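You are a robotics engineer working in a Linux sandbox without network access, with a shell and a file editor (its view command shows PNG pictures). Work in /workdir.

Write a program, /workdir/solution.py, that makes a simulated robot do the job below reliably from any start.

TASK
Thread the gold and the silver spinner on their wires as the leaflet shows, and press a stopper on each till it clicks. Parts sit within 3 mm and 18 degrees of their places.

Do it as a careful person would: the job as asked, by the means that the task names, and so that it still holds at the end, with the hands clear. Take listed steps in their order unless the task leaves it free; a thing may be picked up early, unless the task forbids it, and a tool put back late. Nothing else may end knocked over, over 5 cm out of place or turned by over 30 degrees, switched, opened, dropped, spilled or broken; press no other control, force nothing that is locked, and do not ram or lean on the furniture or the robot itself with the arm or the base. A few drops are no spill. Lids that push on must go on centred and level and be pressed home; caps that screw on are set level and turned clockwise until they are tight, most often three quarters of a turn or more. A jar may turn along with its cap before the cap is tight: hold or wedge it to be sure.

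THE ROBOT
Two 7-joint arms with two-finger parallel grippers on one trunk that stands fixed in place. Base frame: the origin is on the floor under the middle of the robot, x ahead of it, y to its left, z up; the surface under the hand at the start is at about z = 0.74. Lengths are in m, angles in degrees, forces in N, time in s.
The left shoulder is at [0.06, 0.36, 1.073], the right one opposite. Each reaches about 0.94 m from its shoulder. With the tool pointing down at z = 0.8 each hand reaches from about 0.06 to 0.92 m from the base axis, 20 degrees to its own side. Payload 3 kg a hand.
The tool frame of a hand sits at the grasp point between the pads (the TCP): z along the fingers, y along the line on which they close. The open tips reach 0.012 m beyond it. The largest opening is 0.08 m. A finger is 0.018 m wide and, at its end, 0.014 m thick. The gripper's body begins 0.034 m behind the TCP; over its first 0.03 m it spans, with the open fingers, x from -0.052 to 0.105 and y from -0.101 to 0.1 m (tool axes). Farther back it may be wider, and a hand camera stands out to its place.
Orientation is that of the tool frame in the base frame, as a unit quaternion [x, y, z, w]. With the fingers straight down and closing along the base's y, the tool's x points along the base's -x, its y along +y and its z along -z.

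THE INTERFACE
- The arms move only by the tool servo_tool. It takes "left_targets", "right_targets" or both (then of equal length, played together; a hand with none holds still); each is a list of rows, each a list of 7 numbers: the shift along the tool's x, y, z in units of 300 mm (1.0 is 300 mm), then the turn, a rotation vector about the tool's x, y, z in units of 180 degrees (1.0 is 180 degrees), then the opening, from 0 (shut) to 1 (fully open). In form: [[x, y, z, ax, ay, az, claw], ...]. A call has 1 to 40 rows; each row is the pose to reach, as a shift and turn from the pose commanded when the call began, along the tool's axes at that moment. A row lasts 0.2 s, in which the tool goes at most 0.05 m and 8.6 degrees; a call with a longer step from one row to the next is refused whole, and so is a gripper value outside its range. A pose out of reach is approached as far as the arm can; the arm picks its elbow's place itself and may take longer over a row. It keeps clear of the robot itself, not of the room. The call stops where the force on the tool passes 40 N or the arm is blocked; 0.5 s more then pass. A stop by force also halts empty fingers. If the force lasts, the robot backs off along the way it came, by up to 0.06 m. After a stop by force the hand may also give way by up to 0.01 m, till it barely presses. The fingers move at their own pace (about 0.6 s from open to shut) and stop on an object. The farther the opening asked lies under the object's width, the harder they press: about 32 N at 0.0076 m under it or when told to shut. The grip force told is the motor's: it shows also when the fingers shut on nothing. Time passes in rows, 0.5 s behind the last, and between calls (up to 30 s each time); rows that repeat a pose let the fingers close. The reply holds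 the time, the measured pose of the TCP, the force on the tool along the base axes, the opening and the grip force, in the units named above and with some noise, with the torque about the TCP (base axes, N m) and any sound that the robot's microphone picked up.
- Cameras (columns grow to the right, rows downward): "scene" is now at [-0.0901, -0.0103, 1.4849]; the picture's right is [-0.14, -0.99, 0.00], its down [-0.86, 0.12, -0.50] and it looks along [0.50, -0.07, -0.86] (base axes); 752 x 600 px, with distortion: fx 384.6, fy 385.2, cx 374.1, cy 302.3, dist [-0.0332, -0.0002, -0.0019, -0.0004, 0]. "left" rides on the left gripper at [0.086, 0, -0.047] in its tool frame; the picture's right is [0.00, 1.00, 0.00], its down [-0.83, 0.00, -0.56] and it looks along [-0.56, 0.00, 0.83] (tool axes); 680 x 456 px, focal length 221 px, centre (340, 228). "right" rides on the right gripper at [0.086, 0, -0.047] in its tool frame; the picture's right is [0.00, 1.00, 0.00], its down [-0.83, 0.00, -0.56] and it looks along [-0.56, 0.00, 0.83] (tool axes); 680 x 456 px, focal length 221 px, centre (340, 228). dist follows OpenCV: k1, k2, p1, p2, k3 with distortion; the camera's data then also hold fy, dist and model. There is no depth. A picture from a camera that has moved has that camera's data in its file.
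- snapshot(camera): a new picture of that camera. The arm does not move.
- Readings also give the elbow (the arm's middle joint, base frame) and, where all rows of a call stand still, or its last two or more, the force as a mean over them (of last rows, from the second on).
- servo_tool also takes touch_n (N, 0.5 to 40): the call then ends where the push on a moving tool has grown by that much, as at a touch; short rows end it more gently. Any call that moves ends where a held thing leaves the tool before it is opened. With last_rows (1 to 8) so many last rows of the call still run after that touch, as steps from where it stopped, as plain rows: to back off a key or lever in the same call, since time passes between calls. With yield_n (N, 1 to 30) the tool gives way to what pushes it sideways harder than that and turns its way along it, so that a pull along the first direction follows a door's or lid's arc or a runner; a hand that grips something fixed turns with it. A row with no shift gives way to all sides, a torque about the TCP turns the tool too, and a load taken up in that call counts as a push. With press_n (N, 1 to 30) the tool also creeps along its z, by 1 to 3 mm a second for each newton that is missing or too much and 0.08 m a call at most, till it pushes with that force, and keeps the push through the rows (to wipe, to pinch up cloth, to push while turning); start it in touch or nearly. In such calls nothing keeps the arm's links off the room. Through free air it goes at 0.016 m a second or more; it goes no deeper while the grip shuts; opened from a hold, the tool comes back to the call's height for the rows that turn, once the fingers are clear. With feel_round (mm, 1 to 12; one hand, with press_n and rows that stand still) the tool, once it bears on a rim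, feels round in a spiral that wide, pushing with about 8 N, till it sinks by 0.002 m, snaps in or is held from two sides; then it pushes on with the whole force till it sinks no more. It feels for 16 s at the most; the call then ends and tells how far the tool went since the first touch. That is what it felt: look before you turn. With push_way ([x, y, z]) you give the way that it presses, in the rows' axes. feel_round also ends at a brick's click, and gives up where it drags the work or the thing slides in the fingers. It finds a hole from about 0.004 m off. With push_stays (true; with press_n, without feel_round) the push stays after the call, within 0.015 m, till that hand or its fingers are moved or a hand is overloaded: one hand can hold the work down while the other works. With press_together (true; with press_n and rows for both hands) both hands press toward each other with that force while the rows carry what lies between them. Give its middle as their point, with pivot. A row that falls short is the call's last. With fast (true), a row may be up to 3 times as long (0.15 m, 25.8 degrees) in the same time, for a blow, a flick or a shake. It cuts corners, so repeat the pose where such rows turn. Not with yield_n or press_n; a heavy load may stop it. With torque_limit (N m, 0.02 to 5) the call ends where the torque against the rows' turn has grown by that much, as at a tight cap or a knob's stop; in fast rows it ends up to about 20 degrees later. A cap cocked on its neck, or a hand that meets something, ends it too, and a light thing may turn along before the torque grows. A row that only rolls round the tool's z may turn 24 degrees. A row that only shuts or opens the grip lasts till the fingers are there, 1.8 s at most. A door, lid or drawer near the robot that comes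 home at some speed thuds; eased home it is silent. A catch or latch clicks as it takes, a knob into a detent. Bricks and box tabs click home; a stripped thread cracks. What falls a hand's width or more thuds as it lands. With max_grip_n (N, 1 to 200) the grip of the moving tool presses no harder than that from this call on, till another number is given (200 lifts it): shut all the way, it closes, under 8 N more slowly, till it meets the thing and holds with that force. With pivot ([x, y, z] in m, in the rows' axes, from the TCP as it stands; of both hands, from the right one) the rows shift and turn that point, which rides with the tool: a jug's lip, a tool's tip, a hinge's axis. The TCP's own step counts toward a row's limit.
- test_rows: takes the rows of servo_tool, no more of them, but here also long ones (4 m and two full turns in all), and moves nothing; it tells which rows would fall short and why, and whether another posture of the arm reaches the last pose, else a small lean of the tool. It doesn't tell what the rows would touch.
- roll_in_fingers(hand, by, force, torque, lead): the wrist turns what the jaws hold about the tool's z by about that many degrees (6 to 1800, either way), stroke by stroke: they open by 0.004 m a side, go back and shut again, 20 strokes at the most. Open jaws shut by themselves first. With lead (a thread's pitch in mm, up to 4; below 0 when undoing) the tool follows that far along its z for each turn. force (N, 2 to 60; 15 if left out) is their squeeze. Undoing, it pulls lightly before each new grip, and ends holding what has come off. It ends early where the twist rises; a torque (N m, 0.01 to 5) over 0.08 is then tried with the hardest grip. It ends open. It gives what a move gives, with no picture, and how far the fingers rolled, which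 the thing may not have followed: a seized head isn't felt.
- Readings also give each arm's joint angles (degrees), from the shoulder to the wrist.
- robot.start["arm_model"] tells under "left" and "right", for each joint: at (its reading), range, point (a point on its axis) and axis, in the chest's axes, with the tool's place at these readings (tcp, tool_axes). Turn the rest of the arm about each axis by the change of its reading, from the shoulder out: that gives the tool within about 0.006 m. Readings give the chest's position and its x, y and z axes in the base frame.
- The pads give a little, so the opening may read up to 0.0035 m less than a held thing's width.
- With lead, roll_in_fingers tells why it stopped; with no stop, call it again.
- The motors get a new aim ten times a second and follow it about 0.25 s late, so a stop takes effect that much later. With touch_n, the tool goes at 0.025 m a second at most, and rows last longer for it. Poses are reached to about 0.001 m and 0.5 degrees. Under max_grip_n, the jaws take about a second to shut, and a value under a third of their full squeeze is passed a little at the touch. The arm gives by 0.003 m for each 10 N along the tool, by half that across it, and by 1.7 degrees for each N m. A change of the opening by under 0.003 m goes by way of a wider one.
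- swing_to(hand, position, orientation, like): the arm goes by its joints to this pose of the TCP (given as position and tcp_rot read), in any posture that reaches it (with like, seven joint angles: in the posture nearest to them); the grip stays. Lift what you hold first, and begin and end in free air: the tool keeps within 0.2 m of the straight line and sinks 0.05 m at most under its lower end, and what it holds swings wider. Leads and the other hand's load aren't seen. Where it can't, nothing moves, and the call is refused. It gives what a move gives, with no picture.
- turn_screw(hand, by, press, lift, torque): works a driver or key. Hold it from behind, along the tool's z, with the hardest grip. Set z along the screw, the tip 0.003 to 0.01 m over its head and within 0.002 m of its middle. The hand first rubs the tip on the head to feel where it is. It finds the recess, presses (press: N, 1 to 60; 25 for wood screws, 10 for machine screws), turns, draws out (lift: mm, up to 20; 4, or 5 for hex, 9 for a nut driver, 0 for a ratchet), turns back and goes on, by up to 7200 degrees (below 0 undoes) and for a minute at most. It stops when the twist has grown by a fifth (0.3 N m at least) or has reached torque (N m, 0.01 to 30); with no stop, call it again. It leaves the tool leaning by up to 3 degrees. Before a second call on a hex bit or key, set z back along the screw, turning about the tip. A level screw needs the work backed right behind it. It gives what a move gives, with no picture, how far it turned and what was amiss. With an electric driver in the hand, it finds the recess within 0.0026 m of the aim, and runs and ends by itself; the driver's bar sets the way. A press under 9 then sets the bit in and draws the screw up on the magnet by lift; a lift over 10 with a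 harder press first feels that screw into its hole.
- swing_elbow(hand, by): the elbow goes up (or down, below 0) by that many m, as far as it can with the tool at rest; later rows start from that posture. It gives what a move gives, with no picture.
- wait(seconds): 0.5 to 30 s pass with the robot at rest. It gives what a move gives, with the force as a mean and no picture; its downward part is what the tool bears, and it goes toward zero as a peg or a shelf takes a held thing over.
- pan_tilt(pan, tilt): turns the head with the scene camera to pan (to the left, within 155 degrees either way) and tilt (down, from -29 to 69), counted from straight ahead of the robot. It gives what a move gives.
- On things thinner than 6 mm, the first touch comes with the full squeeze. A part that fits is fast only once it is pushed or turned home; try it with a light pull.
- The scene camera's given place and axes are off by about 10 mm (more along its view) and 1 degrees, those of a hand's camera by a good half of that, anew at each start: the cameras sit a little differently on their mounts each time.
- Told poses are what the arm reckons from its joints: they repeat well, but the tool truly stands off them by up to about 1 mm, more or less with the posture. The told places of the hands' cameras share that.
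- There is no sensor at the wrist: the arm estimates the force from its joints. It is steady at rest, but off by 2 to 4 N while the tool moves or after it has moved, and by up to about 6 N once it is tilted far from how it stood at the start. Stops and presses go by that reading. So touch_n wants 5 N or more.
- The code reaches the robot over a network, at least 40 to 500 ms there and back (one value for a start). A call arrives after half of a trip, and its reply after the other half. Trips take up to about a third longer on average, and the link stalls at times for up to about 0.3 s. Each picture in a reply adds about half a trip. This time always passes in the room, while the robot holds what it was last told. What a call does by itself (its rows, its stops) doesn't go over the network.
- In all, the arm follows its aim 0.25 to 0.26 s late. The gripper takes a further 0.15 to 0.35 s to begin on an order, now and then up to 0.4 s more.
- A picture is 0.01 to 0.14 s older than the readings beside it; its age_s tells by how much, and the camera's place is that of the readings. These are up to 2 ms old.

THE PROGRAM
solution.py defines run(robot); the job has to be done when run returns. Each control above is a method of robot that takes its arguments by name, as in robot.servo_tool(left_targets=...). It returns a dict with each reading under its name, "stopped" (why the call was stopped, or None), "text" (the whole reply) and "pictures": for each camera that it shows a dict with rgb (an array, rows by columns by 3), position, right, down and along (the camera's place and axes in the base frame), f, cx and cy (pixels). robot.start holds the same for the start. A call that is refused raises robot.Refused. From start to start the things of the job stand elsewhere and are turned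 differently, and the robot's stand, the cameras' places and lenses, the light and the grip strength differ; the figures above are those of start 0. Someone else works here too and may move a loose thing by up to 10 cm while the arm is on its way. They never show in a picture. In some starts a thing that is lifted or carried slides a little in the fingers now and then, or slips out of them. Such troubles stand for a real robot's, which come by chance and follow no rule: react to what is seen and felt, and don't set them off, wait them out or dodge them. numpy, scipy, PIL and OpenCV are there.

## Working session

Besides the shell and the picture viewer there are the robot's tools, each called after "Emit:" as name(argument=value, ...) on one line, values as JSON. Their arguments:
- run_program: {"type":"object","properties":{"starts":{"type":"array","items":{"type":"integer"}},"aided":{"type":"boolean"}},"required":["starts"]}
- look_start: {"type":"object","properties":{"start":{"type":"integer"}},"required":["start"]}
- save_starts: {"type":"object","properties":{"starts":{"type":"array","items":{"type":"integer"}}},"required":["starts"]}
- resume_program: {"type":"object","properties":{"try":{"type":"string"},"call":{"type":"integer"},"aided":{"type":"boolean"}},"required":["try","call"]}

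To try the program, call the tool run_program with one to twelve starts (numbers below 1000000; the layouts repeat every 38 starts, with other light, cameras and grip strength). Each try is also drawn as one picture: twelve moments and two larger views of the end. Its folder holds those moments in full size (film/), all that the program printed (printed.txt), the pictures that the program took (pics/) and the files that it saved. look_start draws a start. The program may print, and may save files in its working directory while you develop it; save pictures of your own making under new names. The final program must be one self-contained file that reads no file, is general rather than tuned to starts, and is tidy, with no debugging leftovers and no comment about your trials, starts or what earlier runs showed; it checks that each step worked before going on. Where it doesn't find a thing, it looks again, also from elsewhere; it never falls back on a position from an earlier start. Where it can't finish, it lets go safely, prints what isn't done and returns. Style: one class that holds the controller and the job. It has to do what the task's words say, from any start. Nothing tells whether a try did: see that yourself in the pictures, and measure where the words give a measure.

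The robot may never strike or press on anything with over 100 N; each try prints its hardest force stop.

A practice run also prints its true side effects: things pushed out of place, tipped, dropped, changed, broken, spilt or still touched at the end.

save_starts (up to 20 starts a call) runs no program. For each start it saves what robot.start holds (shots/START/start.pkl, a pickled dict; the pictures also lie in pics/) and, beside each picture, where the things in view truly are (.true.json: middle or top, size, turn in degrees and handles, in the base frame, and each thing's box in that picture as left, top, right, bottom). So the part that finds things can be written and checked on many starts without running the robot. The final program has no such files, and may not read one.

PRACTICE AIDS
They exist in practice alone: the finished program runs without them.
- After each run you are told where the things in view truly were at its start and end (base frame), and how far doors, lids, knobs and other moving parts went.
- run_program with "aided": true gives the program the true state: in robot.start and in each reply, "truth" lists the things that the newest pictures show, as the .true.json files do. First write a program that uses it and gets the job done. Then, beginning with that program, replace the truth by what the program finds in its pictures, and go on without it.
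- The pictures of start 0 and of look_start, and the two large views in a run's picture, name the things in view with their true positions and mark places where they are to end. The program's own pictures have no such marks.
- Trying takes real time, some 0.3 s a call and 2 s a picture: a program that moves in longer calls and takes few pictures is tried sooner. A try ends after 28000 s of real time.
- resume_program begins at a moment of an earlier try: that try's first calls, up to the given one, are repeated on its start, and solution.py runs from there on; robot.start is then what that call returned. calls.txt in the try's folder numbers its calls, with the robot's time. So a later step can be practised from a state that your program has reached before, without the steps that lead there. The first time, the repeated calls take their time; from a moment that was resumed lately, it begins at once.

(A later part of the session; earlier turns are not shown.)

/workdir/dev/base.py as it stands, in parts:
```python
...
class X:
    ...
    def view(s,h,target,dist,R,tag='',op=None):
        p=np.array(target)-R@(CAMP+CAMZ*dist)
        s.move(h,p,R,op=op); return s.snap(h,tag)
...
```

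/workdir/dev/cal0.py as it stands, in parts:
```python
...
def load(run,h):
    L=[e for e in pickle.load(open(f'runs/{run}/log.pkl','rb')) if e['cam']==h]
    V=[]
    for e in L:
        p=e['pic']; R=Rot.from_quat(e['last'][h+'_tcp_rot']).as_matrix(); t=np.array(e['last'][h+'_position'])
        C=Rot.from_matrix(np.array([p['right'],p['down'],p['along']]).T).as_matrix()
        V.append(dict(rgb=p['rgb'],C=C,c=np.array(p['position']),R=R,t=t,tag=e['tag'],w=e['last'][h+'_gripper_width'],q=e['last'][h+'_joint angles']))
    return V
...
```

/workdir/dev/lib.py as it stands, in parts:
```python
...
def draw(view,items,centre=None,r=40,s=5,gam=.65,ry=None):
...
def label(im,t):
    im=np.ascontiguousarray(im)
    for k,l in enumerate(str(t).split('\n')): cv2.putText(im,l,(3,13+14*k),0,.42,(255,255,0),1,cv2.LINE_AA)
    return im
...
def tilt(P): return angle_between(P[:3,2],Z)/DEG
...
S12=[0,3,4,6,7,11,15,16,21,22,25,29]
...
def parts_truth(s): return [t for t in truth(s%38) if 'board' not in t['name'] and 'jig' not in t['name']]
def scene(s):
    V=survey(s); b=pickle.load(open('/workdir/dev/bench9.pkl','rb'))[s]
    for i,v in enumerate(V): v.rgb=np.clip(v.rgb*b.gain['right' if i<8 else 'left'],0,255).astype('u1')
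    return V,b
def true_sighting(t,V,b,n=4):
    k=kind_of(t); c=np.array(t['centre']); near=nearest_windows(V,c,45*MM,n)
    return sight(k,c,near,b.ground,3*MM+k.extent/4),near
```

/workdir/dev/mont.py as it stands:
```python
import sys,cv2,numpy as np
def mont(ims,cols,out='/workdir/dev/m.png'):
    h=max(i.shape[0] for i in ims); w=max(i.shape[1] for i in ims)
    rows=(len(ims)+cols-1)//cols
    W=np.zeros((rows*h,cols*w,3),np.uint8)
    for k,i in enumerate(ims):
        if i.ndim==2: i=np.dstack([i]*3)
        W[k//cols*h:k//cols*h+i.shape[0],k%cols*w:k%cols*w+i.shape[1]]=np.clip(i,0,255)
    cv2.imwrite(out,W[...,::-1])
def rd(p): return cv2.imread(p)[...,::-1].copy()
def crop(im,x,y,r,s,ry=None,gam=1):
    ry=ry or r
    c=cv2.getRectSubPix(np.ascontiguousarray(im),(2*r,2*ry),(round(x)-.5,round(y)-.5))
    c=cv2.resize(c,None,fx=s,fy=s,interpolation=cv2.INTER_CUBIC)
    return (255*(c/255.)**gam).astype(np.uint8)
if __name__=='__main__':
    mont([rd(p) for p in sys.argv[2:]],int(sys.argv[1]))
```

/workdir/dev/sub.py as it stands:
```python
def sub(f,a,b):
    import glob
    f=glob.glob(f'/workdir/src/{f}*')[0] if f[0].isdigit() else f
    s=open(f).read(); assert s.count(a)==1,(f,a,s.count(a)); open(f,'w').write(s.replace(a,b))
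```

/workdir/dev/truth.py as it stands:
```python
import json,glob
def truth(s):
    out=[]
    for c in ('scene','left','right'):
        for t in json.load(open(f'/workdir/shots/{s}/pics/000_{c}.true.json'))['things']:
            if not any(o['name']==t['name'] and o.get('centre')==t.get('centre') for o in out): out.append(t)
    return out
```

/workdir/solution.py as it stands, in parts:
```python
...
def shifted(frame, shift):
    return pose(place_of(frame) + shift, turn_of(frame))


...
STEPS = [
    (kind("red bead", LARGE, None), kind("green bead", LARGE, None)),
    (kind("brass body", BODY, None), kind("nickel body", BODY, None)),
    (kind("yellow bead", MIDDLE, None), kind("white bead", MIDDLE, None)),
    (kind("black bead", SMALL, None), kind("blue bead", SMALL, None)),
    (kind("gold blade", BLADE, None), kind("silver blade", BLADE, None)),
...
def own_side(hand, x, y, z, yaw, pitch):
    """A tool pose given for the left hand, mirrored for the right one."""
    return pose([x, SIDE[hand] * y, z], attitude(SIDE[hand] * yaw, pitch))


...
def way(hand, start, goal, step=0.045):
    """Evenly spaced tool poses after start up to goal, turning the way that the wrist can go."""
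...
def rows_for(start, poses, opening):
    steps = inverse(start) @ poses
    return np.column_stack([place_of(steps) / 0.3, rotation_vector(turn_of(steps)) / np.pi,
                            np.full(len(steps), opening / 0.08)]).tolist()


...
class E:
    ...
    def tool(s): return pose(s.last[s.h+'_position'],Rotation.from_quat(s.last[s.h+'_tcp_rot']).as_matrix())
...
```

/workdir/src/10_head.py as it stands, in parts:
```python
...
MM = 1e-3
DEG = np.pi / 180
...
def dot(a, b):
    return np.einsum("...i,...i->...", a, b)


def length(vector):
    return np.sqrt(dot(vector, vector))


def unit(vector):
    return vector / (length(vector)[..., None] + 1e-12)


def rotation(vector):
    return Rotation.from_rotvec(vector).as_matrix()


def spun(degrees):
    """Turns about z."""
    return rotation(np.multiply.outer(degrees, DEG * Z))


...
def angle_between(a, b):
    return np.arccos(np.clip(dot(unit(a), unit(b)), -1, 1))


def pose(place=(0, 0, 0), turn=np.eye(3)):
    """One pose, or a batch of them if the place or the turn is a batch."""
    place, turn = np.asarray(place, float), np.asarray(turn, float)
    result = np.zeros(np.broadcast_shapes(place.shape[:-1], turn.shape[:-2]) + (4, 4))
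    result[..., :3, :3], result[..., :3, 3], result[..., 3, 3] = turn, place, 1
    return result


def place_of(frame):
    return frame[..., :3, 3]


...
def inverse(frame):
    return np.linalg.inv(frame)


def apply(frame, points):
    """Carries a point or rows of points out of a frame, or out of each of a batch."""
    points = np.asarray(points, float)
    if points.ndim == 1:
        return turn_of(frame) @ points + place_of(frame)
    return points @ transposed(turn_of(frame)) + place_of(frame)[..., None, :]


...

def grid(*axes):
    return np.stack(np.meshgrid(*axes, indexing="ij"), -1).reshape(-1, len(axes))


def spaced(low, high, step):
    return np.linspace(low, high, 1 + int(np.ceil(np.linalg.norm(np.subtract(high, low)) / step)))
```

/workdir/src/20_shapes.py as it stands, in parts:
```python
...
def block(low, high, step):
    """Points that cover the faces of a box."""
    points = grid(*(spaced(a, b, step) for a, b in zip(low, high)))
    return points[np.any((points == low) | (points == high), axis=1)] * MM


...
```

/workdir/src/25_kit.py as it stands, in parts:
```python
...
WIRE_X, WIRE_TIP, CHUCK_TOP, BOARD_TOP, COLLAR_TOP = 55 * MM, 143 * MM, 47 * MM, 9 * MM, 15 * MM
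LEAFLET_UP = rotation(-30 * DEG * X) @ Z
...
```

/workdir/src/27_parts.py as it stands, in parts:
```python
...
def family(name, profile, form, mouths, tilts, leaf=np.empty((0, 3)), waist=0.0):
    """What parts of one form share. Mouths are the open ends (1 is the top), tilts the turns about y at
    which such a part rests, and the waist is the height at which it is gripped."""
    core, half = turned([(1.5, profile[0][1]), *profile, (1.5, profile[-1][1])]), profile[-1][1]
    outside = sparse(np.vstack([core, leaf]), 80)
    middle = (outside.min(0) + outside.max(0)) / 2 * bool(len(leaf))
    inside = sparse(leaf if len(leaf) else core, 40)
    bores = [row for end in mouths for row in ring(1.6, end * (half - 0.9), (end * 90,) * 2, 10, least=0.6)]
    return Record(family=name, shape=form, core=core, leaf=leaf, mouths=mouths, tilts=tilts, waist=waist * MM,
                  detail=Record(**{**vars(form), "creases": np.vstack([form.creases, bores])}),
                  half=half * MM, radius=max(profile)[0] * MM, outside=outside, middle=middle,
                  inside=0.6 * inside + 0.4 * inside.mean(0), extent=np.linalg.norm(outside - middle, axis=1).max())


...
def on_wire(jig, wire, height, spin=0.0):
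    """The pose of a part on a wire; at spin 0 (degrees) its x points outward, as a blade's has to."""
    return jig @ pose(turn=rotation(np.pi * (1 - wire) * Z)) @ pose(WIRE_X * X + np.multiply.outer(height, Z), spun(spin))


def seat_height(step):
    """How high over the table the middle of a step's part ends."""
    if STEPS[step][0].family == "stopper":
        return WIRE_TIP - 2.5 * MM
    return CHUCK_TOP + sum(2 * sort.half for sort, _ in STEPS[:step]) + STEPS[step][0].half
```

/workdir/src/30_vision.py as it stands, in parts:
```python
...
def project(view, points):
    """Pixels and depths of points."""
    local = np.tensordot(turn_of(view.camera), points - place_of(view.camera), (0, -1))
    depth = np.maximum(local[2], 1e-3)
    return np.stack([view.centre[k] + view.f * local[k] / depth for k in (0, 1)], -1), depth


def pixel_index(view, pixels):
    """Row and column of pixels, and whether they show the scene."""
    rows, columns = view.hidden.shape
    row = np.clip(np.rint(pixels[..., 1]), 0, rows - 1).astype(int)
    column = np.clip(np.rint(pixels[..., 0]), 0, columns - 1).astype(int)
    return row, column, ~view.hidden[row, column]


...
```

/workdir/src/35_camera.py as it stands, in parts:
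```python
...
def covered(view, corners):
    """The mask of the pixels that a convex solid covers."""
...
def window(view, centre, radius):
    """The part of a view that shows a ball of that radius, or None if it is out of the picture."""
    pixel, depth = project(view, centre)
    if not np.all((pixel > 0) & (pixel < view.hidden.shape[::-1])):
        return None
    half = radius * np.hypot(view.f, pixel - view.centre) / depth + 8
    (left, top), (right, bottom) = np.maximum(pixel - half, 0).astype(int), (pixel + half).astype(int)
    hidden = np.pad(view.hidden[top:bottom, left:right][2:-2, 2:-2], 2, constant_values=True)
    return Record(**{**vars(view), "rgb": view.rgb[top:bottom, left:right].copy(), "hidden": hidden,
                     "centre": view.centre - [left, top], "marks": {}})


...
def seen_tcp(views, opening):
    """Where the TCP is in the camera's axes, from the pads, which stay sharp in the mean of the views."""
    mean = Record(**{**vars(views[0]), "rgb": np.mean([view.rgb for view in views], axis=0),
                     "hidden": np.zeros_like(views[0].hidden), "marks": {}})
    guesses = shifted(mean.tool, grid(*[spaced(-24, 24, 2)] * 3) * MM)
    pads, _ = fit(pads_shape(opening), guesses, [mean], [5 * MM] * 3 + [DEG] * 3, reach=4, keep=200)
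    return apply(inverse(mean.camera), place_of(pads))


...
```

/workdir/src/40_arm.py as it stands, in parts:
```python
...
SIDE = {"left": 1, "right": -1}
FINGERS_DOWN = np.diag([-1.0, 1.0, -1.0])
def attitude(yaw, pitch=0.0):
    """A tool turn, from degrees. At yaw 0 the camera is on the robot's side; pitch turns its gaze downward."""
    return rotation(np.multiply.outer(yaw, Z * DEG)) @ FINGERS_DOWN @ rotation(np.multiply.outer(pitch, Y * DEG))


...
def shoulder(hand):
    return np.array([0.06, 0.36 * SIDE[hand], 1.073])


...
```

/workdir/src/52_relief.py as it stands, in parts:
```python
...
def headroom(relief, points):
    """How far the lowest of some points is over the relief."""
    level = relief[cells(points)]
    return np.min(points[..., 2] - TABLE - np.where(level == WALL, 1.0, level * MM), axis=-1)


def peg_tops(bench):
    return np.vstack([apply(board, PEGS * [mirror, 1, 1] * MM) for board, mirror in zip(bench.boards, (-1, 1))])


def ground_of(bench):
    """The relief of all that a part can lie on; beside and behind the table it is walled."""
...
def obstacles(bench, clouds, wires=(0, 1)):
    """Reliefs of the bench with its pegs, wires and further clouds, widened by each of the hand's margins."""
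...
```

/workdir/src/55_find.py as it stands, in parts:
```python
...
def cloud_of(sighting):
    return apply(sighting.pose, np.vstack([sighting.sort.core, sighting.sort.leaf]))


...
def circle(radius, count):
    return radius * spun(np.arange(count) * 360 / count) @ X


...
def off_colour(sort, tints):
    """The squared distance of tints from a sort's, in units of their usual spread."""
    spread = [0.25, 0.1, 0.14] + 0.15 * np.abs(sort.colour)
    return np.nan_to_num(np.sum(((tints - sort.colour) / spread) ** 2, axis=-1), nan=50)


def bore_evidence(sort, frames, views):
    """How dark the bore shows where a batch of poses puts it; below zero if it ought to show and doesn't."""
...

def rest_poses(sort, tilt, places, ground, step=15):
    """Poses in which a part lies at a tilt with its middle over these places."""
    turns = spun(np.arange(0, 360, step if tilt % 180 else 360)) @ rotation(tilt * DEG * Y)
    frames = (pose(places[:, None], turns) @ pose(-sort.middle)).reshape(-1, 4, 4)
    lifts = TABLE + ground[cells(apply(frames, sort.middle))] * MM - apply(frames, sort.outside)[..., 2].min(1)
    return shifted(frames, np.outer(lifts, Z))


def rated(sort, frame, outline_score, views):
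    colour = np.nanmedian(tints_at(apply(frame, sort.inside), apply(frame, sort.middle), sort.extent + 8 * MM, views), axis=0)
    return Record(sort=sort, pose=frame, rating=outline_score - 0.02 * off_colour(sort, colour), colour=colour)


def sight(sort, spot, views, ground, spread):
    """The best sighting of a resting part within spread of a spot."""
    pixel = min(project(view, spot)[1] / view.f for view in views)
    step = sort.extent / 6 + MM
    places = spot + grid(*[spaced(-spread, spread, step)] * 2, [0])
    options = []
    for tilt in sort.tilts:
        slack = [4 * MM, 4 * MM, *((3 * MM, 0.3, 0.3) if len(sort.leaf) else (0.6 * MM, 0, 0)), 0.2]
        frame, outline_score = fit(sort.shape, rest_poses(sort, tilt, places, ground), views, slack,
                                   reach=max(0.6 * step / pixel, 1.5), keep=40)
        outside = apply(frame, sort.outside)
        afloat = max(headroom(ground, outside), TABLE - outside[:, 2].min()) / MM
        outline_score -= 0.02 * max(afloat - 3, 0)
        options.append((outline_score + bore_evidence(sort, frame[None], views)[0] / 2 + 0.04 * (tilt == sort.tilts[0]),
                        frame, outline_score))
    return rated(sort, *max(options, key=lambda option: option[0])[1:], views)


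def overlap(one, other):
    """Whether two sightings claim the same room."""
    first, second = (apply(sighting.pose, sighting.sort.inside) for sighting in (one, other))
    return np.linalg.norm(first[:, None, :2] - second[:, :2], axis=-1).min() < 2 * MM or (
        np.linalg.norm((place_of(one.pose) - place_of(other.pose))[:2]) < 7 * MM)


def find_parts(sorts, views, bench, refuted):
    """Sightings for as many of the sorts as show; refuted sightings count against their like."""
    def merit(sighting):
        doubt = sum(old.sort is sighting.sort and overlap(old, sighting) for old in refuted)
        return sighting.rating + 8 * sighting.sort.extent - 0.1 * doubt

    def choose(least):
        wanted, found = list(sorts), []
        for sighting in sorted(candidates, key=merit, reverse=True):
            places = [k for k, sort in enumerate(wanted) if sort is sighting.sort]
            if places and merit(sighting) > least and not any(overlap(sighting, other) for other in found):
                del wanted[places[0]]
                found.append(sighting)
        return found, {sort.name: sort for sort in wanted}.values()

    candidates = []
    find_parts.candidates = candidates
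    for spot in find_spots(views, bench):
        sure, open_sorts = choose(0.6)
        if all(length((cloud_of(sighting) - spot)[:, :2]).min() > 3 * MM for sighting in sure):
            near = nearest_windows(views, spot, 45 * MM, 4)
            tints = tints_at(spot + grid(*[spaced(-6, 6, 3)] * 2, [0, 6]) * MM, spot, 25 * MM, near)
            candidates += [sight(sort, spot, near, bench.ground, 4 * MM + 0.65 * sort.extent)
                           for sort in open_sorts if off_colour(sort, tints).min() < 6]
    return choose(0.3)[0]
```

```bash
cd /workdir; export OMP_NUM_THREADS=1; tail -1 runs/008_start0/out.txt | grep -o "'wire stopper[^}]*"; grep -n -o "^[a-z]* pos\|'heard.*" runs/008_start0/out.txt | grep -B1 heard; python - <<'E'
exec(open('dev/sub.py').read())
sub('55','spread = [0.25, 0.1, 0.14] + 0.15 * np.abs(sort.colour)','spread = [0.15, 0.1, 0.14] + 0.15 * np.abs(sort.colour)')
sub('55','''        doubt = sum(old.sort is sighting.sort and overlap(old, sighting) for old in refuted)
        return sighting.rating + 8 * sighting.sort.extent - 0.1 * doubt
''','''        return sighting.rating - 0.1 * sum(old.sort is sighting.sort and overlap(old, sighting) for old in refuted)
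''')
sub('55','key=merit, reverse=True)','key=lambda sighting: -merit(sighting) - 8 * sighting.sort.extent)')
sub('55','choose(0.6)','choose(0.5)')
sub('55','choose(0.3)','choose(0.22)')
sub('55','''    candidates = []
''','''    sheet = apply(bench.leaflet, grid([-212, 212], [0], [30, 322]) @ np.array([X, Y, LEAFLET_UP]) * MM)
    views = [altered(view, hidden=view.hidden | covered(view, sheet)) for view in views]
    candidates = []
''')
sub('10','''def grid(*axes):''','''def altered(record, **changes):
    return Record(**{**vars(record), **changes})


def grid(*axes):''')
sub('27','Record(**{**vars(form), "creases": np.vstack([form.creases, bores])})','altered(form, creases=np.vstack([form.creases, bores]))')
sub('35','''Record(**{**vars(view), "rgb": view.rgb[top:bottom, left:right].copy(), "hidden": hidden,
                     "centre": view.centre - [left, top], "marks": {}})''','''altered(view, rgb=view.rgb[top:bottom, left:right].copy(), hidden=hidden, centre=view.centre - [left, top],
                   marks={})''')
sub('35','''Record(**{**vars(views[0]), "rgb": np.mean([view.rgb for view in views], axis=0),
                     "hidden": np.zeros_like(views[0].hidden), "marks": {}})''','''altered(views[0], rgb=np.mean([view.rgb for view in views], axis=0), hidden=np.zeros_like(views[0].hidden),
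                   marks={})''')
sub('55','''def rest_poses(''','''def bore_turned(sort, frame, views, within=90):
    """A bead's pose, leant by up to so many degrees to where its bore shows best, and the evidence for that."""
    leans = grid(*[spaced(-within, within, within / 15)] * 2, [0])
    frames = frame @ pose(turn=rotation(leans[length(leans) <= within] * DEG))
    evidence = bore_evidence(sort, frames, views)
    return frames[evidence.argmax()], evidence.max()


def rest_poses(''')
E
cat > dev/bore0.py <<'E'
exec(open('/workdir/dev/lib.py').read())
for s in S12:
    V,b=scene(s); b.ground=ground_of(b); o=[]
    for t in parts_truth(s):
        if 'bead' not in t['name'] or t['size'][0]<.013: continue
        f,near=true_sighting(t,V,b); P,e=bore_turned(f.sort,f.pose,near); o.append('%s %d/%d %.2f(%.2f)'%(t['name'][:3],tilt(P),t['tilt'],e,bore_evidence(f.sort,f.pose[None],near)[0]))
    print(s,*o,sep='  ')
E
python dev/bore0.py
```

```text
'wire stopper', 'centre': [0.498, 0.045, 0.746], 'size': [0.012, 0.012, 0.013], 'yaw': 5.0, 'tilt': 0, 'foot_top_z': [0.74, 0.753]
'wire stopper', 'centre': [0.51, -0.049, 0.881], 'size': [0.012, 0.012, 0.013], 'yaw': 179.0, 'tilt': 0, 'foot_top_z': [0.875, 0.888]
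70:press pos
70:'heard': 'snap'}
--
79:open pos
79:'heard': 'pop'}
0  red 0/0 0.43(0.43)  yel 6/0 0.44(0.43)  gre 6/0 0.48(0.43)  whi 6/0 0.52(0.50)
3  red 0/0 0.68(0.68)  yel 6/0 0.14(0.10)  gre 0/0 0.41(0.41)  whi 0/0 0.28(0.28)
4  red 6/0 0.44(0.30)  yel 0/0 0.27(0.27)  gre 0/0 0.44(0.44)  whi 6/0 0.35(0.33)
6  red 89/90 0.29(-0.32)  yel 6/0 0.44(0.43)  gre 0/0 0.59(0.59)  whi 6/0 0.44(0.42)
7  red 0/0 0.31(0.31)  yel 0/0 0.28(0.28)  gre 6/0 0.13(0.00)  whi 6/0 0.08(0.06)
11  red 60/65 0.28(-0.59)  yel 0/0 0.64(0.64)  gre 0/0 0.69(0.69)  whi 0/0 0.55(0.55)
15  red 0/0 0.67(0.67)  yel 0/0 0.31(0.31)  gre 62/65 0.23(-0.07)  whi 0/0 0.43(0.43)
16  red 6/0 0.49(0.42)  yel 6/0 0.58(0.57)  gre 8/0 0.64(0.58)  whi 6/0 0.56(0.49)
21  red 36/142 0.61(-0.66)  yel 0/0 0.49(0.49)  gre 8/0 0.54(0.46)  whi 8/0 0.22(0.10)
22  red 0/0 0.65(0.65)  yel 6/0 0.64(0.63)  gre 6/0 0.30(0.25)  whi 0/0 0.36(0.36)
25  red 13/0 0.12(0.00)  yel 0/0 0.23(0.23)  gre 85/90 0.13(-0.03)  whi 8/0 0.51(0.44)
29  red 0/0 0.49(0.49)  yel 6/0 0.27(0.22)  gre 81/90 0.44(-0.18)  whi 0/0 0.49(0.49)
```

```bash
cd /workdir; export OMP_NUM_THREADS=1; python - <<'E'
exec(open('dev/sub.py').read())
sub('55','def sight(sort, spot, views, ground, spread):','def sight(sort, spot, views, bench, spread):')
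sub('55','rest_poses(sort, tilt, places, ground), views','rest_poses(sort, tilt, places, bench.ground), views')
sub('55','headroom(ground, outside)','headroom(bench.ground, outside)')
sub('55','sight(sort, spot, near, bench.ground,','sight(sort, spot, near, bench,')
sub('55','''    return rated(sort, *max(options, key=lambda option: option[0])[1:], views)
''','''    _, frame, outline_score = max(options, key=lambda option: option[0])
    if sort.family == "bead" and not on_peg(frame, bench):
        rolled, _ = bore_turned(sort, frame, views)
        frame = rolled if angle_between(rolled[:3, 2], Z) > 18 * DEG else frame
    return rated(sort, frame, outline_score, views)
''')
sub('55','''def rated(''','''def on_peg(frame, bench):
    return length((peg_tops(bench) - place_of(frame))[:, :2]).min() < 5 * MM


def rated(''')
sub('dev/lib.py','near,b.ground,3','near,b,3')
E
cat > src/60_plan.py <<'E'
# ---------------------------------------------------------------- planning grips
# A grip is the tool's pose in a part's frame. Costs have no unit: about 1 is a slight drawback.

UNFIT = 25.0
GAPS = {7 * MM: 0.0, 3 * MM: 1.5}
UPPER_HAND = np.vstack([block((-22, -102, -125), (22, 102, -34), 10), block((-52, -18, -85), (-28, 18, -45), 10),
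                        block((70, -13, -87), (110, 13, -43), 10), block((25, -13, -95), (70, 13, -65), 10),
                        block((-25, -100, -170), (25, 0, -130), 13),
                        (circle(47, 24)[:, None] + np.outer(spaced(-300, -100, 13), Z)).reshape(-1, 3) * MM])
FOREARM = block((-55, -100, -160), (55, 100, 30), 21)


def fingers(inner, outer):
    """Points on the room that the fingers take up between two openings."""
    points = block((-9, 0, -34), (9, 20, 12), 2.6)
    thickness = (outer - inner) / 2 + np.interp(points[:, 2], [-34 * MM, 12 * MM], [28 * MM, 14 * MM])
    points[:, 1] = inner / 2 + thickness * points[:, 1] / (20 * MM)
    return np.vstack([points, points * [1, -1, 1]])


def wrist_of(hand, tools):
    """Frames in the wrist with z along the forearm, for the posture with the elbow up."""
    along = tools[..., :3, 2]
    flange = place_of(tools) - 0.207 * along - shoulder(hand)
    wrist = 0.9 * flange
    for _ in range(3):
        reach = np.clip(length(wrist), 0.15, 0.719)[..., None]
        dip = 12 * DEG + np.arccos((reach ** 2 + 0.393 ** 2 - 0.327 ** 2) / (2 * 0.393 * reach))
        forearm = np.cos(dip) * unit(wrist) + np.sin(dip) * unit(np.cross(wrist, np.cross(wrist, Z)))
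        hinge = unit(np.cross(along, forearm))
        wrist = flange - 0.088 * np.cross(hinge, along)
    return pose(shoulder(hand) + wrist, np.stack([np.cross(hinge, forearm), hinge, forearm], -1))


def excess(value, easy, hard):
    """A cost that is 0 up to an easy value and 4 at a hard one."""
    return 4 * np.maximum((value - easy) / (hard - easy), 0) ** 2


def strain(hand, tools):
    """The cost of the postures that tool poses take."""
    wrists = wrist_of(hand, tools)
    out = place_of(wrists) - shoulder(hand)
    hinge = wrists[..., :3, 1]
    roll = np.arctan2(dot(hinge, tools[..., :3, 0]), dot(hinge, tools[..., :3, 1])) / DEG
    twist = np.abs((roll - 45 * SIDE[hand]) % 360 - 180)
    return (excess(length(out), 0.5, 1.1) + excess(length(out), 0.69, 0.71) + excess(length(out), 0.33, 0.27)
            + excess(twist, 45, 400) + excess(twist, 135, 155)
            + excess(angle_between(wrists[..., :3, 2], tools[..., :3, 2]), 35 * DEG, 20 * DEG)
            + excess(-SIDE[hand] * np.arctan2(out[..., 1], out[..., 0]), 40 * DEG, 65 * DEG))


def crowding(hand, tools, jaws, reliefs):
    """The cost of how near the hand comes to things; jaws are the points on its fingers."""
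    tips, upper = apply(tools, jaws), apply(tools, UPPER_HAND)
    return (excess(headroom(reliefs[1], tips), 1.8 * MM, 0.7 * MM)
            + np.minimum(excess(headroom(reliefs[3], tips), 0.5 * MM, -MM), 3)
            + excess(headroom(reliefs[6], upper), 5 * MM, 2 * MM)
            + np.minimum(excess(headroom(reliefs[14], upper), 10 * MM, 0), 2)
            + excess(headroom(reliefs[14], apply(wrist_of(hand, tools), FOREARM)), 20 * MM, -10 * MM))


def best_stance(hand, tools, costs, width, reliefs, limit=UNFIT):
    """The cheapest of some tool poses with the jaws about a part of that width, or None if all pass the limit."""
    best = None
    for gap, gap_cost in GAPS.items():
        some = np.flatnonzero(costs + gap_cost < limit)
        if len(some):
            totals = costs[some] + gap_cost + crowding(hand, tools[some], fingers(width - MM, width + 2 * gap), reliefs)
            if totals.min() < limit:
                limit, index = totals.min(), some[totals.argmin()]
                best = Record(cost=limit, index=index, tool=tools[index], opening=width + 2 * gap)
    return best


def alike_poses(sighting):
    """The poses that can't be told from a part's own."""
    frame, sort = sighting.pose, sighting.sort
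    if sort.family == "blade":
        return frame[None]
    frames = frame @ pose(turn=spun(np.arctan2(frame[2, 1], frame[2, 0]) / DEG + np.arange(0, 360, 15)))
    return np.vstack([frames, frames @ pose(turn=FINGERS_DOWN)]) if sort.family == "bead" else frames


def pinches_leaf(sort, grip):
    x, y, z = apply(inverse(grip), sort.leaf).T
    return np.any((np.abs(x) < 9.5 * MM) & (z < 12.5 * MM) & (np.abs(y) > 3.5 * MM))


def plan_carry(sighting, goal, reliefs, aversion):
    """The best hand and grip to bring a part from among the reliefs to one of a goal's poses, or None.

    A goal holds poses, their costs and its own reliefs; aversion(hand, tools) gives further costs.
    """
    sort, sources = sighting.sort, alike_poses(sighting)
    spins = np.add.outer([0, 180], spaced(-40, 40, 10)).ravel() if sort.family == "blade" else [0]
    spin, pitch = grid(spins, spaced(-100, 100, 10)).T
    grips = pose(sort.waist * Z, attitude(spin, pitch))
    offsets = grid(spaced(-6, 6, 2), [0], spaced(3, 9, 1))
    grip_costs = np.add.outer((pitch / 55) ** 2 + 5 * np.sin(spin * DEG) ** 2,
                              (offsets[:, 0] / 4) ** 2 + ((offsets[:, 2] - 4) / 3.5) ** 2)
    best, limit = None, UNFIT
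    for hand in sorted(SIDE, key=lambda hand: -SIDE[hand] * sighting.pose[1, 3]):
        picks, places = sources @ grips[:, None], goal.poses @ grips[:, None]
        pick_costs = (strain(hand, picks) + aversion(hand, picks) + excess(np.abs(picks[..., 2, 1]), 0, 0.3)
                      + excess(angle_between(picks[..., :3, 2], -Z), 42 * DEG, 55 * DEG))
        place_costs = strain(hand, places) + aversion(hand, places) + goal.costs
        bounds = grip_costs + (pick_costs.min(1) + place_costs.min(1))[:, None]
        for g, k in zip(*np.unravel_index(np.argsort(bounds, axis=None), bounds.shape)):
            if bounds[g, k] >= limit:
                break
            grip, spare = grips[g] @ pose(-offsets[k] * MM), limit - grip_costs[g, k]
            if pinches_leaf(sort, grip):
                continue
            pick = best_stance(hand, sources @ grip, pick_costs[g], 2 * sort.radius, reliefs, spare - place_costs[g].min())
            place = pick and best_stance(hand, goal.poses @ grip, place_costs[g], 2 * sort.radius, goal.reliefs,
                                         spare - pick.cost)
            if place:
                limit = grip_costs[g, k] + pick.cost + place.cost
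                best = Record(hand=hand, grip=grip, pick=pick, place=place, cost=limit)
    return best


def wire_goal(jig, wire, step, reliefs):
    """Where a part may be let go on its wire. A blade had best point outward at once."""
    sort, seat = STEPS[step][wire], seat_height(step)
    lowest = max(seat + 1.5 * MM, WIRE_TIP - 26 * MM)
    heights = [seat] if sort.family == "stopper" else np.arange(lowest, WIRE_TIP - sort.half, 4 * MM)[:4]
    height, spin = grid(heights, np.arange(-165, 181, 15)).T
    costs = (height - height[0]) / (12 * MM) + (sort.family == "blade") * (spin != 0) * (5 + np.abs(spin) / 60)
    return Record(poses=on_wire(jig, wire, height, spin), costs=costs, reliefs=reliefs, heights=height, spins=spin)


E
cat >> dev/lib.py <<'E'
def stack_clouds(jig,counts): return [cloud_of(Record(sort=STEPS[k][w],pose=on_wire(jig,w,seat_height(k)))) for w in (0,1) for k in range(counts[w])]
def pitch_of(T): return np.arctan2(T[2,0],-T[2,2])/DEG
E
cat > dev/plan0.py <<'E'
exec(open('/workdir/dev/lib.py').read())
for s in eval(sys.argv[1]):
    V,b=scene(s); b.ground=ground_of(b); L=[true_sighting(t,V,b)[0] for t in parts_truth(s)]; del V; counts=[0,0]; o=[]; t00=time.time()
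    for step in range(7):
        for w in (0,1):
            t0=time.time(); f=[f for f in L if f.sort is STEPS[step][w]][0]; L=[g for g in L if g is not f]
            C=[cloud_of(g) for g in L]+stack_clouds(b.jig,counts)
            G=wire_goal(b.jig,w,step,obstacles(b,C,[1-w])); p=plan_carry(f,G,obstacles(b,C+[apply(f.pose,f.sort.leaf)]),lambda h,t:0); counts[w]+=1
            if not p: o.append(f.sort.name+' NONE %.0fs'%(time.time()-t0))
            elif p.cost>4: o.append('%s %s c%.1f(%.1f,%.1f) p%d>%d o%s sp%d %.0fs'%(f.sort.name,p.hand[0],p.cost,p.pick.cost,p.place.cost,round(pitch_of(p.pick.tool)),round(pitch_of(p.place.tool)),np.rint(apply(inverse(p.grip),Z*f.sort.waist)[::2]*1e3),G.spins[p.place.index],time.time()-t0))
    print(s,'%.0fs'%(time.time()-t00),*o,sep='\n   ',flush=True)
E
python - <<'E'
exec(open('/workdir/dev/lib.py').read())
for l in pickle.load(open('runs/009_start0/log.pkl','rb')):
    T=l[4]; W=wrist_of(l[0],T); h=W[:3,1]; roll=np.arctan2(dot(h,T[:3,0]),dot(h,T[:3,1]))/DEG
    print(l[0],l[6],'tw %.0f bend %.0f reach %.3f'%((roll-45*SIDE[l[0]])%360-180,angle_between(W[:3,2],T[:3,2])/DEG,length(place_of(W)-shoulder(l[0]))))
m=pickle.load(open('shots/0/start.pkl','rb'))['arm_model']; print({h:[j['range'] for j in m[h]['joints']] for h in m if h in SIDE} if 'joints' in m['left'] else m['left'].keys())
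E
(timeout 400 python dev/plan0.py 'S12[:6]' > /tmp/a.txt 2>&1 & timeout 400 python dev/plan0.py 'S12[6:]' > /tmp/b.txt 2>&1; wait); cat /tmp/a.txt /tmp/b.txt
```

```text
right [10.3, -9.5, 8.1, 123.2, 4.2, 75.7, 16.9] tw 63 bend 76 reach 0.482
right [3.5, 9.1, 0.8, 123.3, 2.0, 72.9, 3.2] tw 48 bend 73 reach 0.481
right [4.9, 26.2, 4.4, 103.4, -29.2, 62.2, -54.8] tw -11 bend 61 reach 0.565
right [4.5, 30.4, 1.4, 95.0, -1.9, 64.4, -3.1] tw 41 bend 65 reach 0.597
right [2.5, 24.0, 16.1, 109.1, 0.9, 40.4, -43.9] tw -5 bend 41 reach 0.544
right [18.9, 44.7, 4.8, 70.6, 2.3, 78.9, 22.3] tw 66 bend 79 reach 0.668
right [28.6, 9.6, -2.6, 127.3, 1.1, 42.7, 75.5] tw 121 bend 43 reach 0.463
right [20.9, 15.8, 3.4, 112.6, 11.3, 79.6, 19.4] tw 64 bend 80 reach 0.529
left [18.1, -9.4, 0.6, 123.1, 3.4, 75.7, 17.7] tw -63 bend 76 reach 0.482
left [10.8, 8.9, -6.6, 123.5, 2.7, 72.8, 2.4] tw -48 bend 73 reach 0.480
left [12.5, 26.6, -4.4, 103.0, -24.7, 61.5, -57.4] tw 11 bend 62 reach 0.569
left [11.5, 30.1, -6.8, 95.6, 2.4, 64.1, -5.9] tw -41 bend 64 reach 0.595
left [10.0, 23.4, 8.1, 109.2, 5.6, 40.2, -46.9] tw 5 bend 41 reach 0.544
left [23.3, 44.5, -1.8, 70.9, 6.7, 78.8, 19.7] tw -65 bend 79 reach 0.668
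left [36.2, 9.7, -10.2, 127.3, 3.3, 42.9, 74.1] tw -121 bend 43 reach 0.463
left [28.0, 15.7, -4.0, 112.7, 12.5, 79.8, 18.2] tw -64 bend 80 reach 0.528
dict_keys(['at', 'range', 'point', 'axis', 'slides', 'tcp', 'tool_axes'])
0
   47s
   yellow bead l c8.0(3.1,0.0) p40>40 o[-6.  9.] sp-165 8s
   gold blade r c11.5(5.4,1.0) p10>50 o[-6.  9.] sp0 6s
   silver blade r c7.0(3.7,0.4) p-1>40 o[-4.  8.] sp0 3s
3
   43s
   brass body r c8.0(6.4,0.0) p-10>-10 o[2. 8.] sp-90 4s
   nickel body r c8.8(2.2,2.6) p0>-90 o[0. 8.] sp75 3s
   gold blade NONE 0s
   silver blade r c24.7(13.4,6.6) p1>-30 o[6. 9.] sp-75 7s
   grey stopper l c7.8(3.0,0.2) p30>30 o[-6.  9.] sp0 3s
   grey stopper r c5.1(3.4,0.1) p-10>-10 o[2. 8.] sp15 3s
4
   38s
   red bead l c8.0(0.8,3.8) p-30>-30 o[4. 9.] sp-60 3s
   nickel body r c4.6(1.9,0.1) p-10>-10 o[6. 6.] sp-150 4s
   yellow bead l c12.6(3.9,3.9) p40>40 o[-6.  9.] sp135 3s
   gold blade NONE 5s
   silver blade NONE 5s
   grey stopper l c10.6(2.6,0.4) p10>100 o[-6.  9.] sp90 1s
6
   29s
   red bead l c5.0(0.2,0.7) p-10>80 o[-0.  9.] sp-90 3s
   gold blade l c15.7(9.1,1.5) p8>50 o[-6.  9.] sp0 1s
   silver blade NONE 0s
   grey stopper l c11.7(1.5,5.1) p40>-50 o[-6.  9.] sp-30 4s
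   grey stopper r c13.0(2.3,3.7) p0>-90 o[6. 9.] sp-75 1s
7
   42s
   gold blade NONE 8s
   silver blade l c10.9(3.3,4.7) p0>40 o[-4.  8.] sp0 6s
11
   35s
   gold blade NONE 0s
   silver blade r c12.5(6.7,0.4) p20>60 o[-6.  9.] sp0 3s
15
   30s
   green bead r c5.9(2.1,0.2) p23>-40 o[-4.  9.] sp105 1s
   yellow bead r c4.6(2.5,0.1) p10>10 o[-0.  9.] sp-15 8s
   gold blade NONE 0s
   silver blade r c12.4(3.6,6.5) p1>-40 o[4. 7.] sp-45 2s
16
   38s
   red bead l c16.5(11.8,0.2) p30>30 o[-6.  9.] sp-90 2s
   nickel body r c5.1(0.1,0.0) p0>90 o[-4.  8.] sp-90 3s
   black bead l c4.2(1.8,0.0) p-20>-20 o[-2.  9.] sp90 2s
   gold blade l c13.0(3.3,6.1) p0>40 o[-4.  9.] sp30 3s
   silver blade NONE 9s
   grey stopper r c4.3(1.1,0.0) p-20>-20 o[4. 9.] sp-45 2s
21
   33s
   gold blade r c6.9(3.4,0.7) p1>40 o[-4.  8.] sp0 7s
   silver blade NONE 1s
22
   33s
   gold blade NONE 1s
   silver blade NONE 5s
25
   34s
   green bead r c8.7(3.4,0.1) p36>-50 o[-6.  9.] sp-120 1s
   brass body l c5.8(2.6,0.5) p30>30 o[-4.  8.] sp180 2s
   yellow bead l c5.2(1.0,1.1) p-20>-20 o[4. 9.] sp-30 4s
   gold blade l c17.4(4.7,7.6) p-2>50 o[-6.  9.] sp90 2s
   silver blade r c13.9(3.3,5.8) p-1>40 o[-6.  9.] sp-30 2s
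   grey stopper l c4.1(0.1,0.9) p-20>-20 o[4. 9.] sp-30 4s
   grey stopper r c21.2(13.6,0.0) p10>100 o[-6.  9.] sp0 0s
29
   41s
   green bead r c5.7(2.9,0.0) p-2>80 o[0. 7.] sp-15 1s
   brass body l c6.0(0.6,0.2) p10>-80 o[-4.  9.] sp-105 2s
   white bead r c11.8(7.5,0.0) p-10>-10 o[-6.  9.] sp-135 8s
   gold blade NONE 2s
   silver blade NONE 5s
   grey stopper l c11.7(6.1,0.7) p0>-90 o[2. 9.] sp-135 4s
   grey stopper l c8.1(3.6,0.1) p-20>-20 o[6. 9.] sp30 3s
```

```bash
cd /workdir; export OMP_NUM_THREADS=1; cat > dev/blade1.py <<'E'
exec(open('/workdir/dev/lib.py').read())
ims=[];D={}
for s in S12:
    V,b=scene(s); b.ground=ground_of(b); L=[]
    for t in parts_truth(s):
        f,near=true_sighting(t,V,b); L.append((f.sort.name,f.pose))
        if 'blade' not in t['name']: continue
        P=f.pose; ax=P[:3,:3]@unit(np.array([11.1,0,-17.75]))
        print(s,t['name'][:4],np.rint(place_of(P)*1e3),'tilt %d/%d roll %d slope %d'%(tilt(P),t['tilt'],np.arcsin(P[2,1])/DEG,np.arcsin(ax[2])/DEG),'low tube %.1f leaf %.1f'%(apply(P,f.sort.core)[:,2].min()*1e3-740,apply(P,f.sort.leaf)[:,2].min()*1e3-740))
        for v in near:
            c=apply(P,[.004,0,-.001]); px,d=project(v,c)
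            if pixel_index(v,px+[[0,-12],[0,12],[12,0],[-12,0]])[2].all(): r=int(.013*v.f/d); ims.append((length(c-place_of(v.camera))*d,label(cv2.resize(draw(v,[],c,r=r,s=6),(200,200)),s)))
    D[s]=L
pickle.dump(D,open('dev/loose9.pkl','wb'))
mont([i for _,i in sorted(ims,key=lambda a:a[0])[:18]],6)
E
python dev/blade1.py
```

```text
0 gold [456.  57. 747.] tilt 39/40 roll -2 slope -18 low tube 0.0 leaf -0.5
0 silv [ 656. -111.  746.] tilt 41/40 roll 0 slope -16 low tube -0.5 leaf 0.0
3 gold [881.  20. 750.] tilt 122/120 roll 12 slope 1 low tube 3.8 leaf 0.5
3 silv [ 684. -414.  754.] tilt 31/30 roll 7 slope -27 low tube 6.9 leaf -1.0
4 gold [636. 129. 747.] tilt 51/52 roll 2 slope -6 low tube 0.2 leaf 8.6
4 silv [ 841. -442.  747.] tilt 41/40 roll 0 slope -16 low tube 0.1 leaf 0.9
6 gold [845. 330. 745.] tilt 42/40 roll 2 slope -15 low tube -1.6 leaf -0.3
6 silv [ 796. -135.  747.] tilt 48/52 roll -27 slope -14 low tube 0.4 leaf -1.0
7 gold [564.  53. 749.] tilt 122/120 roll -13 slope 1 low tube 3.3 leaf 0.1
7 silv [ 552. -106.  746.] tilt 40/40 roll 0 slope -17 low tube -0.3 leaf -0.2
11 gold [828.   3. 746.] tilt 42/40 roll -3 slope -15 low tube -0.6 leaf 1.3
11 silv [ 569. -274.  746.] tilt 39/40 roll -2 slope -18 low tube -0.3 leaf -0.7
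15 gold [880. 126. 747.] tilt 41/40 roll -1 slope -16 low tube -0.1 leaf 0.4
15 silv [ 737. -304.  756.] tilt 40/40 roll 0 slope -17 low tube 9.0 leaf 9.1
16 gold [809. 341. 746.] tilt 39/40 roll 0 slope -18 low tube -1.1 leaf -1.5
16 silv [777. -55. 746.] tilt 40/40 roll 0 slope -17 low tube -0.7 leaf -0.7
21 gold [562. 147. 746.] tilt 39/40 roll -1 slope -18 low tube -0.2 leaf -0.9
21 silv [ 833. -174.  750.] tilt 119/120 roll -16 slope -1 low tube 3.7 leaf -1.6
22 gold [795. 164. 746.] tilt 52/52 roll -1 slope -5 low tube -0.8 leaf 8.7
22 silv [ 662. -410.  750.] tilt 120/120 roll 11 slope 0 low tube 3.5 leaf -0.7
25 gold [755. 368. 746.] tilt 52/52 roll 0 slope -5 low tube -0.6 leaf 8.8
25 silv [ 767. -405.  745.] tilt 40/40 roll 0 slope -17 low tube -1.4 leaf -1.0
29 gold [737. 416. 748.] tilt 122/120 roll -12 slope 1 low tube 2.0 leaf -1.3
29 silv [773. -73. 746.] tilt 46/47 roll -20 slope -14 low tube -1.0 leaf -1.0
```

View /workdir/dev/m.png

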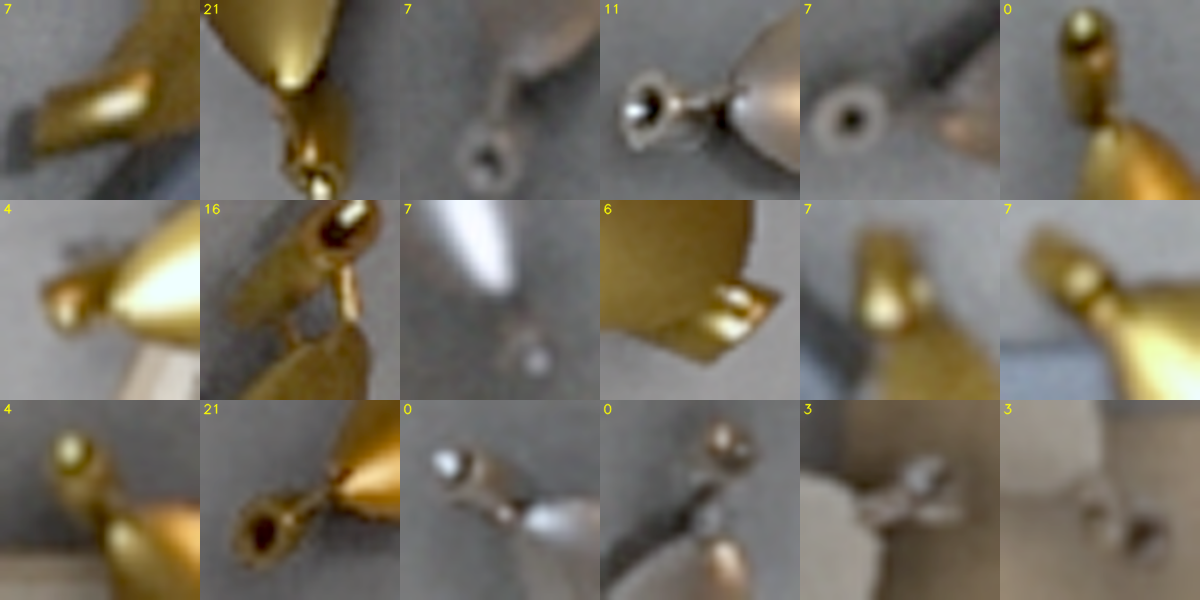

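```bash
cd /workdir; export OMP_NUM_THREADS=1; python - <<'E'
exec(open('/workdir/dev/lib.py').read())
D=pickle.load(open('dev/loose9.pkl','rb'))
for s in range(38):
    o=[]
    for t in parts_truth(s):
        c=np.array(t['centre']); h=min(SIDE,key=lambda h:length(c-shoulder(h))); d=(c-shoulder(h))[:2]; r=length(d); psi=(t['yaw']-np.arctan2(d[1],d[0])/DEG+180)%360-180
        if 'blade' in t['name'] and r>.745: o.append('%s r%.3f psi%d t%d'%(t['name'][:4]+'BL',r,psi,t['tilt']))
        elif r>.81 or r>.76 and t['tilt']%180>10: o.append('%s r%.3f t%d'%(t['name'][:4],r,t['tilt']))
    print(s,len(parts_truth(s)),*o,sep='  ')
for th in (0,15,30,45,55):
    o=[]
    for psi in (0,20,45,60,90):
        r=np.arange(.7,.95,.001); T=pose(np.c_[.06+r,0*r-.36,0*r+.754],attitude(psi,-th)); W=wrist_of('right',T); k=(length(place_of(W)-shoulder('right'))<.71).sum()-1; o.append('%.3f(z%.2f)'%(r[k],W[k,2,3]))
    print(th,*o)
E
```

```text
0  14
1  14  silvBL r0.759 psi-128 t40
2  14
3  14  bras r0.821 t0  goldBL r0.872 psi135 t120  wire r0.845 t0  wire r0.817 t0
4  14  silvBL r0.792 psi-79 t40  wire r0.800 t90
5  14  red  r0.832 t0  wire r0.867 t0
6  14  goldBL r0.766 psi-171 t40  silvBL r0.765 psi-80 t52
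7  14
8  14  red  r0.877 t0  nick r0.868 t0
9  14  goldBL r0.780 psi-15 t40  whit r0.815 t0  wire r0.838 t0
10  14  goldBL r0.806 psi40 t40
11  14  goldBL r0.834 psi-148 t40
12  13  silvBL r0.748 psi64 t40
13  14
14  13  bras r0.822 t0  goldBL r0.800 psi-34 t40
15  14  goldBL r0.849 psi-105 t40  gree r0.822 t65  wire r0.819 t0
16  14  red  r0.863 t0  bras r0.813 t0  blac r0.820 t0  goldBL r0.768 psi-31 t40  silvBL r0.783 psi-81 t40  wire r0.819 t0
17  14
18  14  silvBL r0.757 psi-108 t40
19  14  whit r0.857 t0
20  14
21  14  silvBL r0.791 psi-91 t120
22  14  goldBL r0.752 psi-116 t52
23  14
24  14  silvBL r0.763 psi-138 t40
25  14  bras r0.839 t0  gree r0.849 t90  wire r0.825 t90
26  14  silvBL r0.777 psi58 t40
27  14
28  14
29  14  gree r0.773 t90  silvBL r0.779 psi-32 t47  wire r0.839 t0
30  14
31  14  silvBL r0.787 psi170 t40
32  14  wire r0.811 t0
33  14
34  14
35  14
36  14  yell r0.812 t0  gree r0.827 t65
37  14  silvBL r0.852 psi174 t40
0 0.789(z0.96) 0.789(z0.96) 0.789(z0.96) 0.789(z0.96) 0.789(z0.96)
15 0.834(z0.93) 0.831(z0.93) 0.820(z0.94) 0.810(z0.95) 0.786(z0.96)
30 0.865(z0.89) 0.860(z0.90) 0.841(z0.92) 0.824(z0.93) 0.776(z0.95)
45 0.799(z0.96) 0.833(z0.93) 0.851(z0.90) 0.829(z0.91) 0.762(z0.93)
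55 0.817(z0.94) 0.836(z0.93) 0.852(z0.90) 0.828(z0.90) 0.750(z0.91)
```

```bash
cd /workdir; python -c "
import pickle;m=pickle.load(open('shots/0/start.pkl','rb'))['arm_model']; print(m['left']['range'],m['right']['range'])"
cat > dev/exp4.py <<'E'
import sys,pickle,time
np.set_printoptions(precision=2,suppress=True,linewidth=200)
def run(robot):
    L=robot.start; tool=lambda h:pose(L[h+'_position'],Rotation.from_quat(L[h+'_tcp_rot']).as_matrix())
    L=robot.servo_tool(left_targets=rows_for(tool('left'),way('left',tool('left'),own_side('left',.36,.36,1.17,0,0)),.08))
    T=tool('right'); log=[]
    def test(G):
        U=shifted(G,Z*(.95-G[2,3])); P=np.vstack([way('right',T,U,.1)[::-3][::-1],G[None]])
        r=robot.test_rows(right_targets=rows_for(T,P,.08)); log.append((G,len(P),{k:v for k,v in r.items() if k!='pictures'}))
    t0=time.time()
    for th in (0,30,45):
        for r in (.78,.79,.80) if th==0 else (.86,.87,.88,.89): test(pose([.06+r,-.36,.754],attitude(0,-th)))
    for l in log: print(l[0][0,3]-.06,l[1],l[2])
    print(time.time()-t0)
    g=np.random.default_rng(0)
    for k in range(260):
        az,le=g.uniform(0,6.283),g.uniform(20,95)*DEG
        test(pose([g.uniform(.45,.8),g.uniform(-.25,.15),.87],rotation(le*np.array([np.cos(az),np.sin(az),0]))@attitude(az/DEG+g.choice([-90,90]))))
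    print(time.time()-t0); pickle.dump(log,open('log.pkl','wb'))
E
cat src/[0-4]*.py dev/exp4.py > solution.py
```

```text
[[-164.0, 164.0], [-99.0, 99.0], [-164.0, 164.0], [6.0, 174.0], [-164.0, 164.0], [-33.0, 179.0], [-209.0, 119.0]] [[-164.0, 164.0], [-99.0, 99.0], [-164.0, 164.0], [6.0, 174.0], [-164.0, 164.0], [-33.0, 179.0], [-209.0, 119.0]]
```

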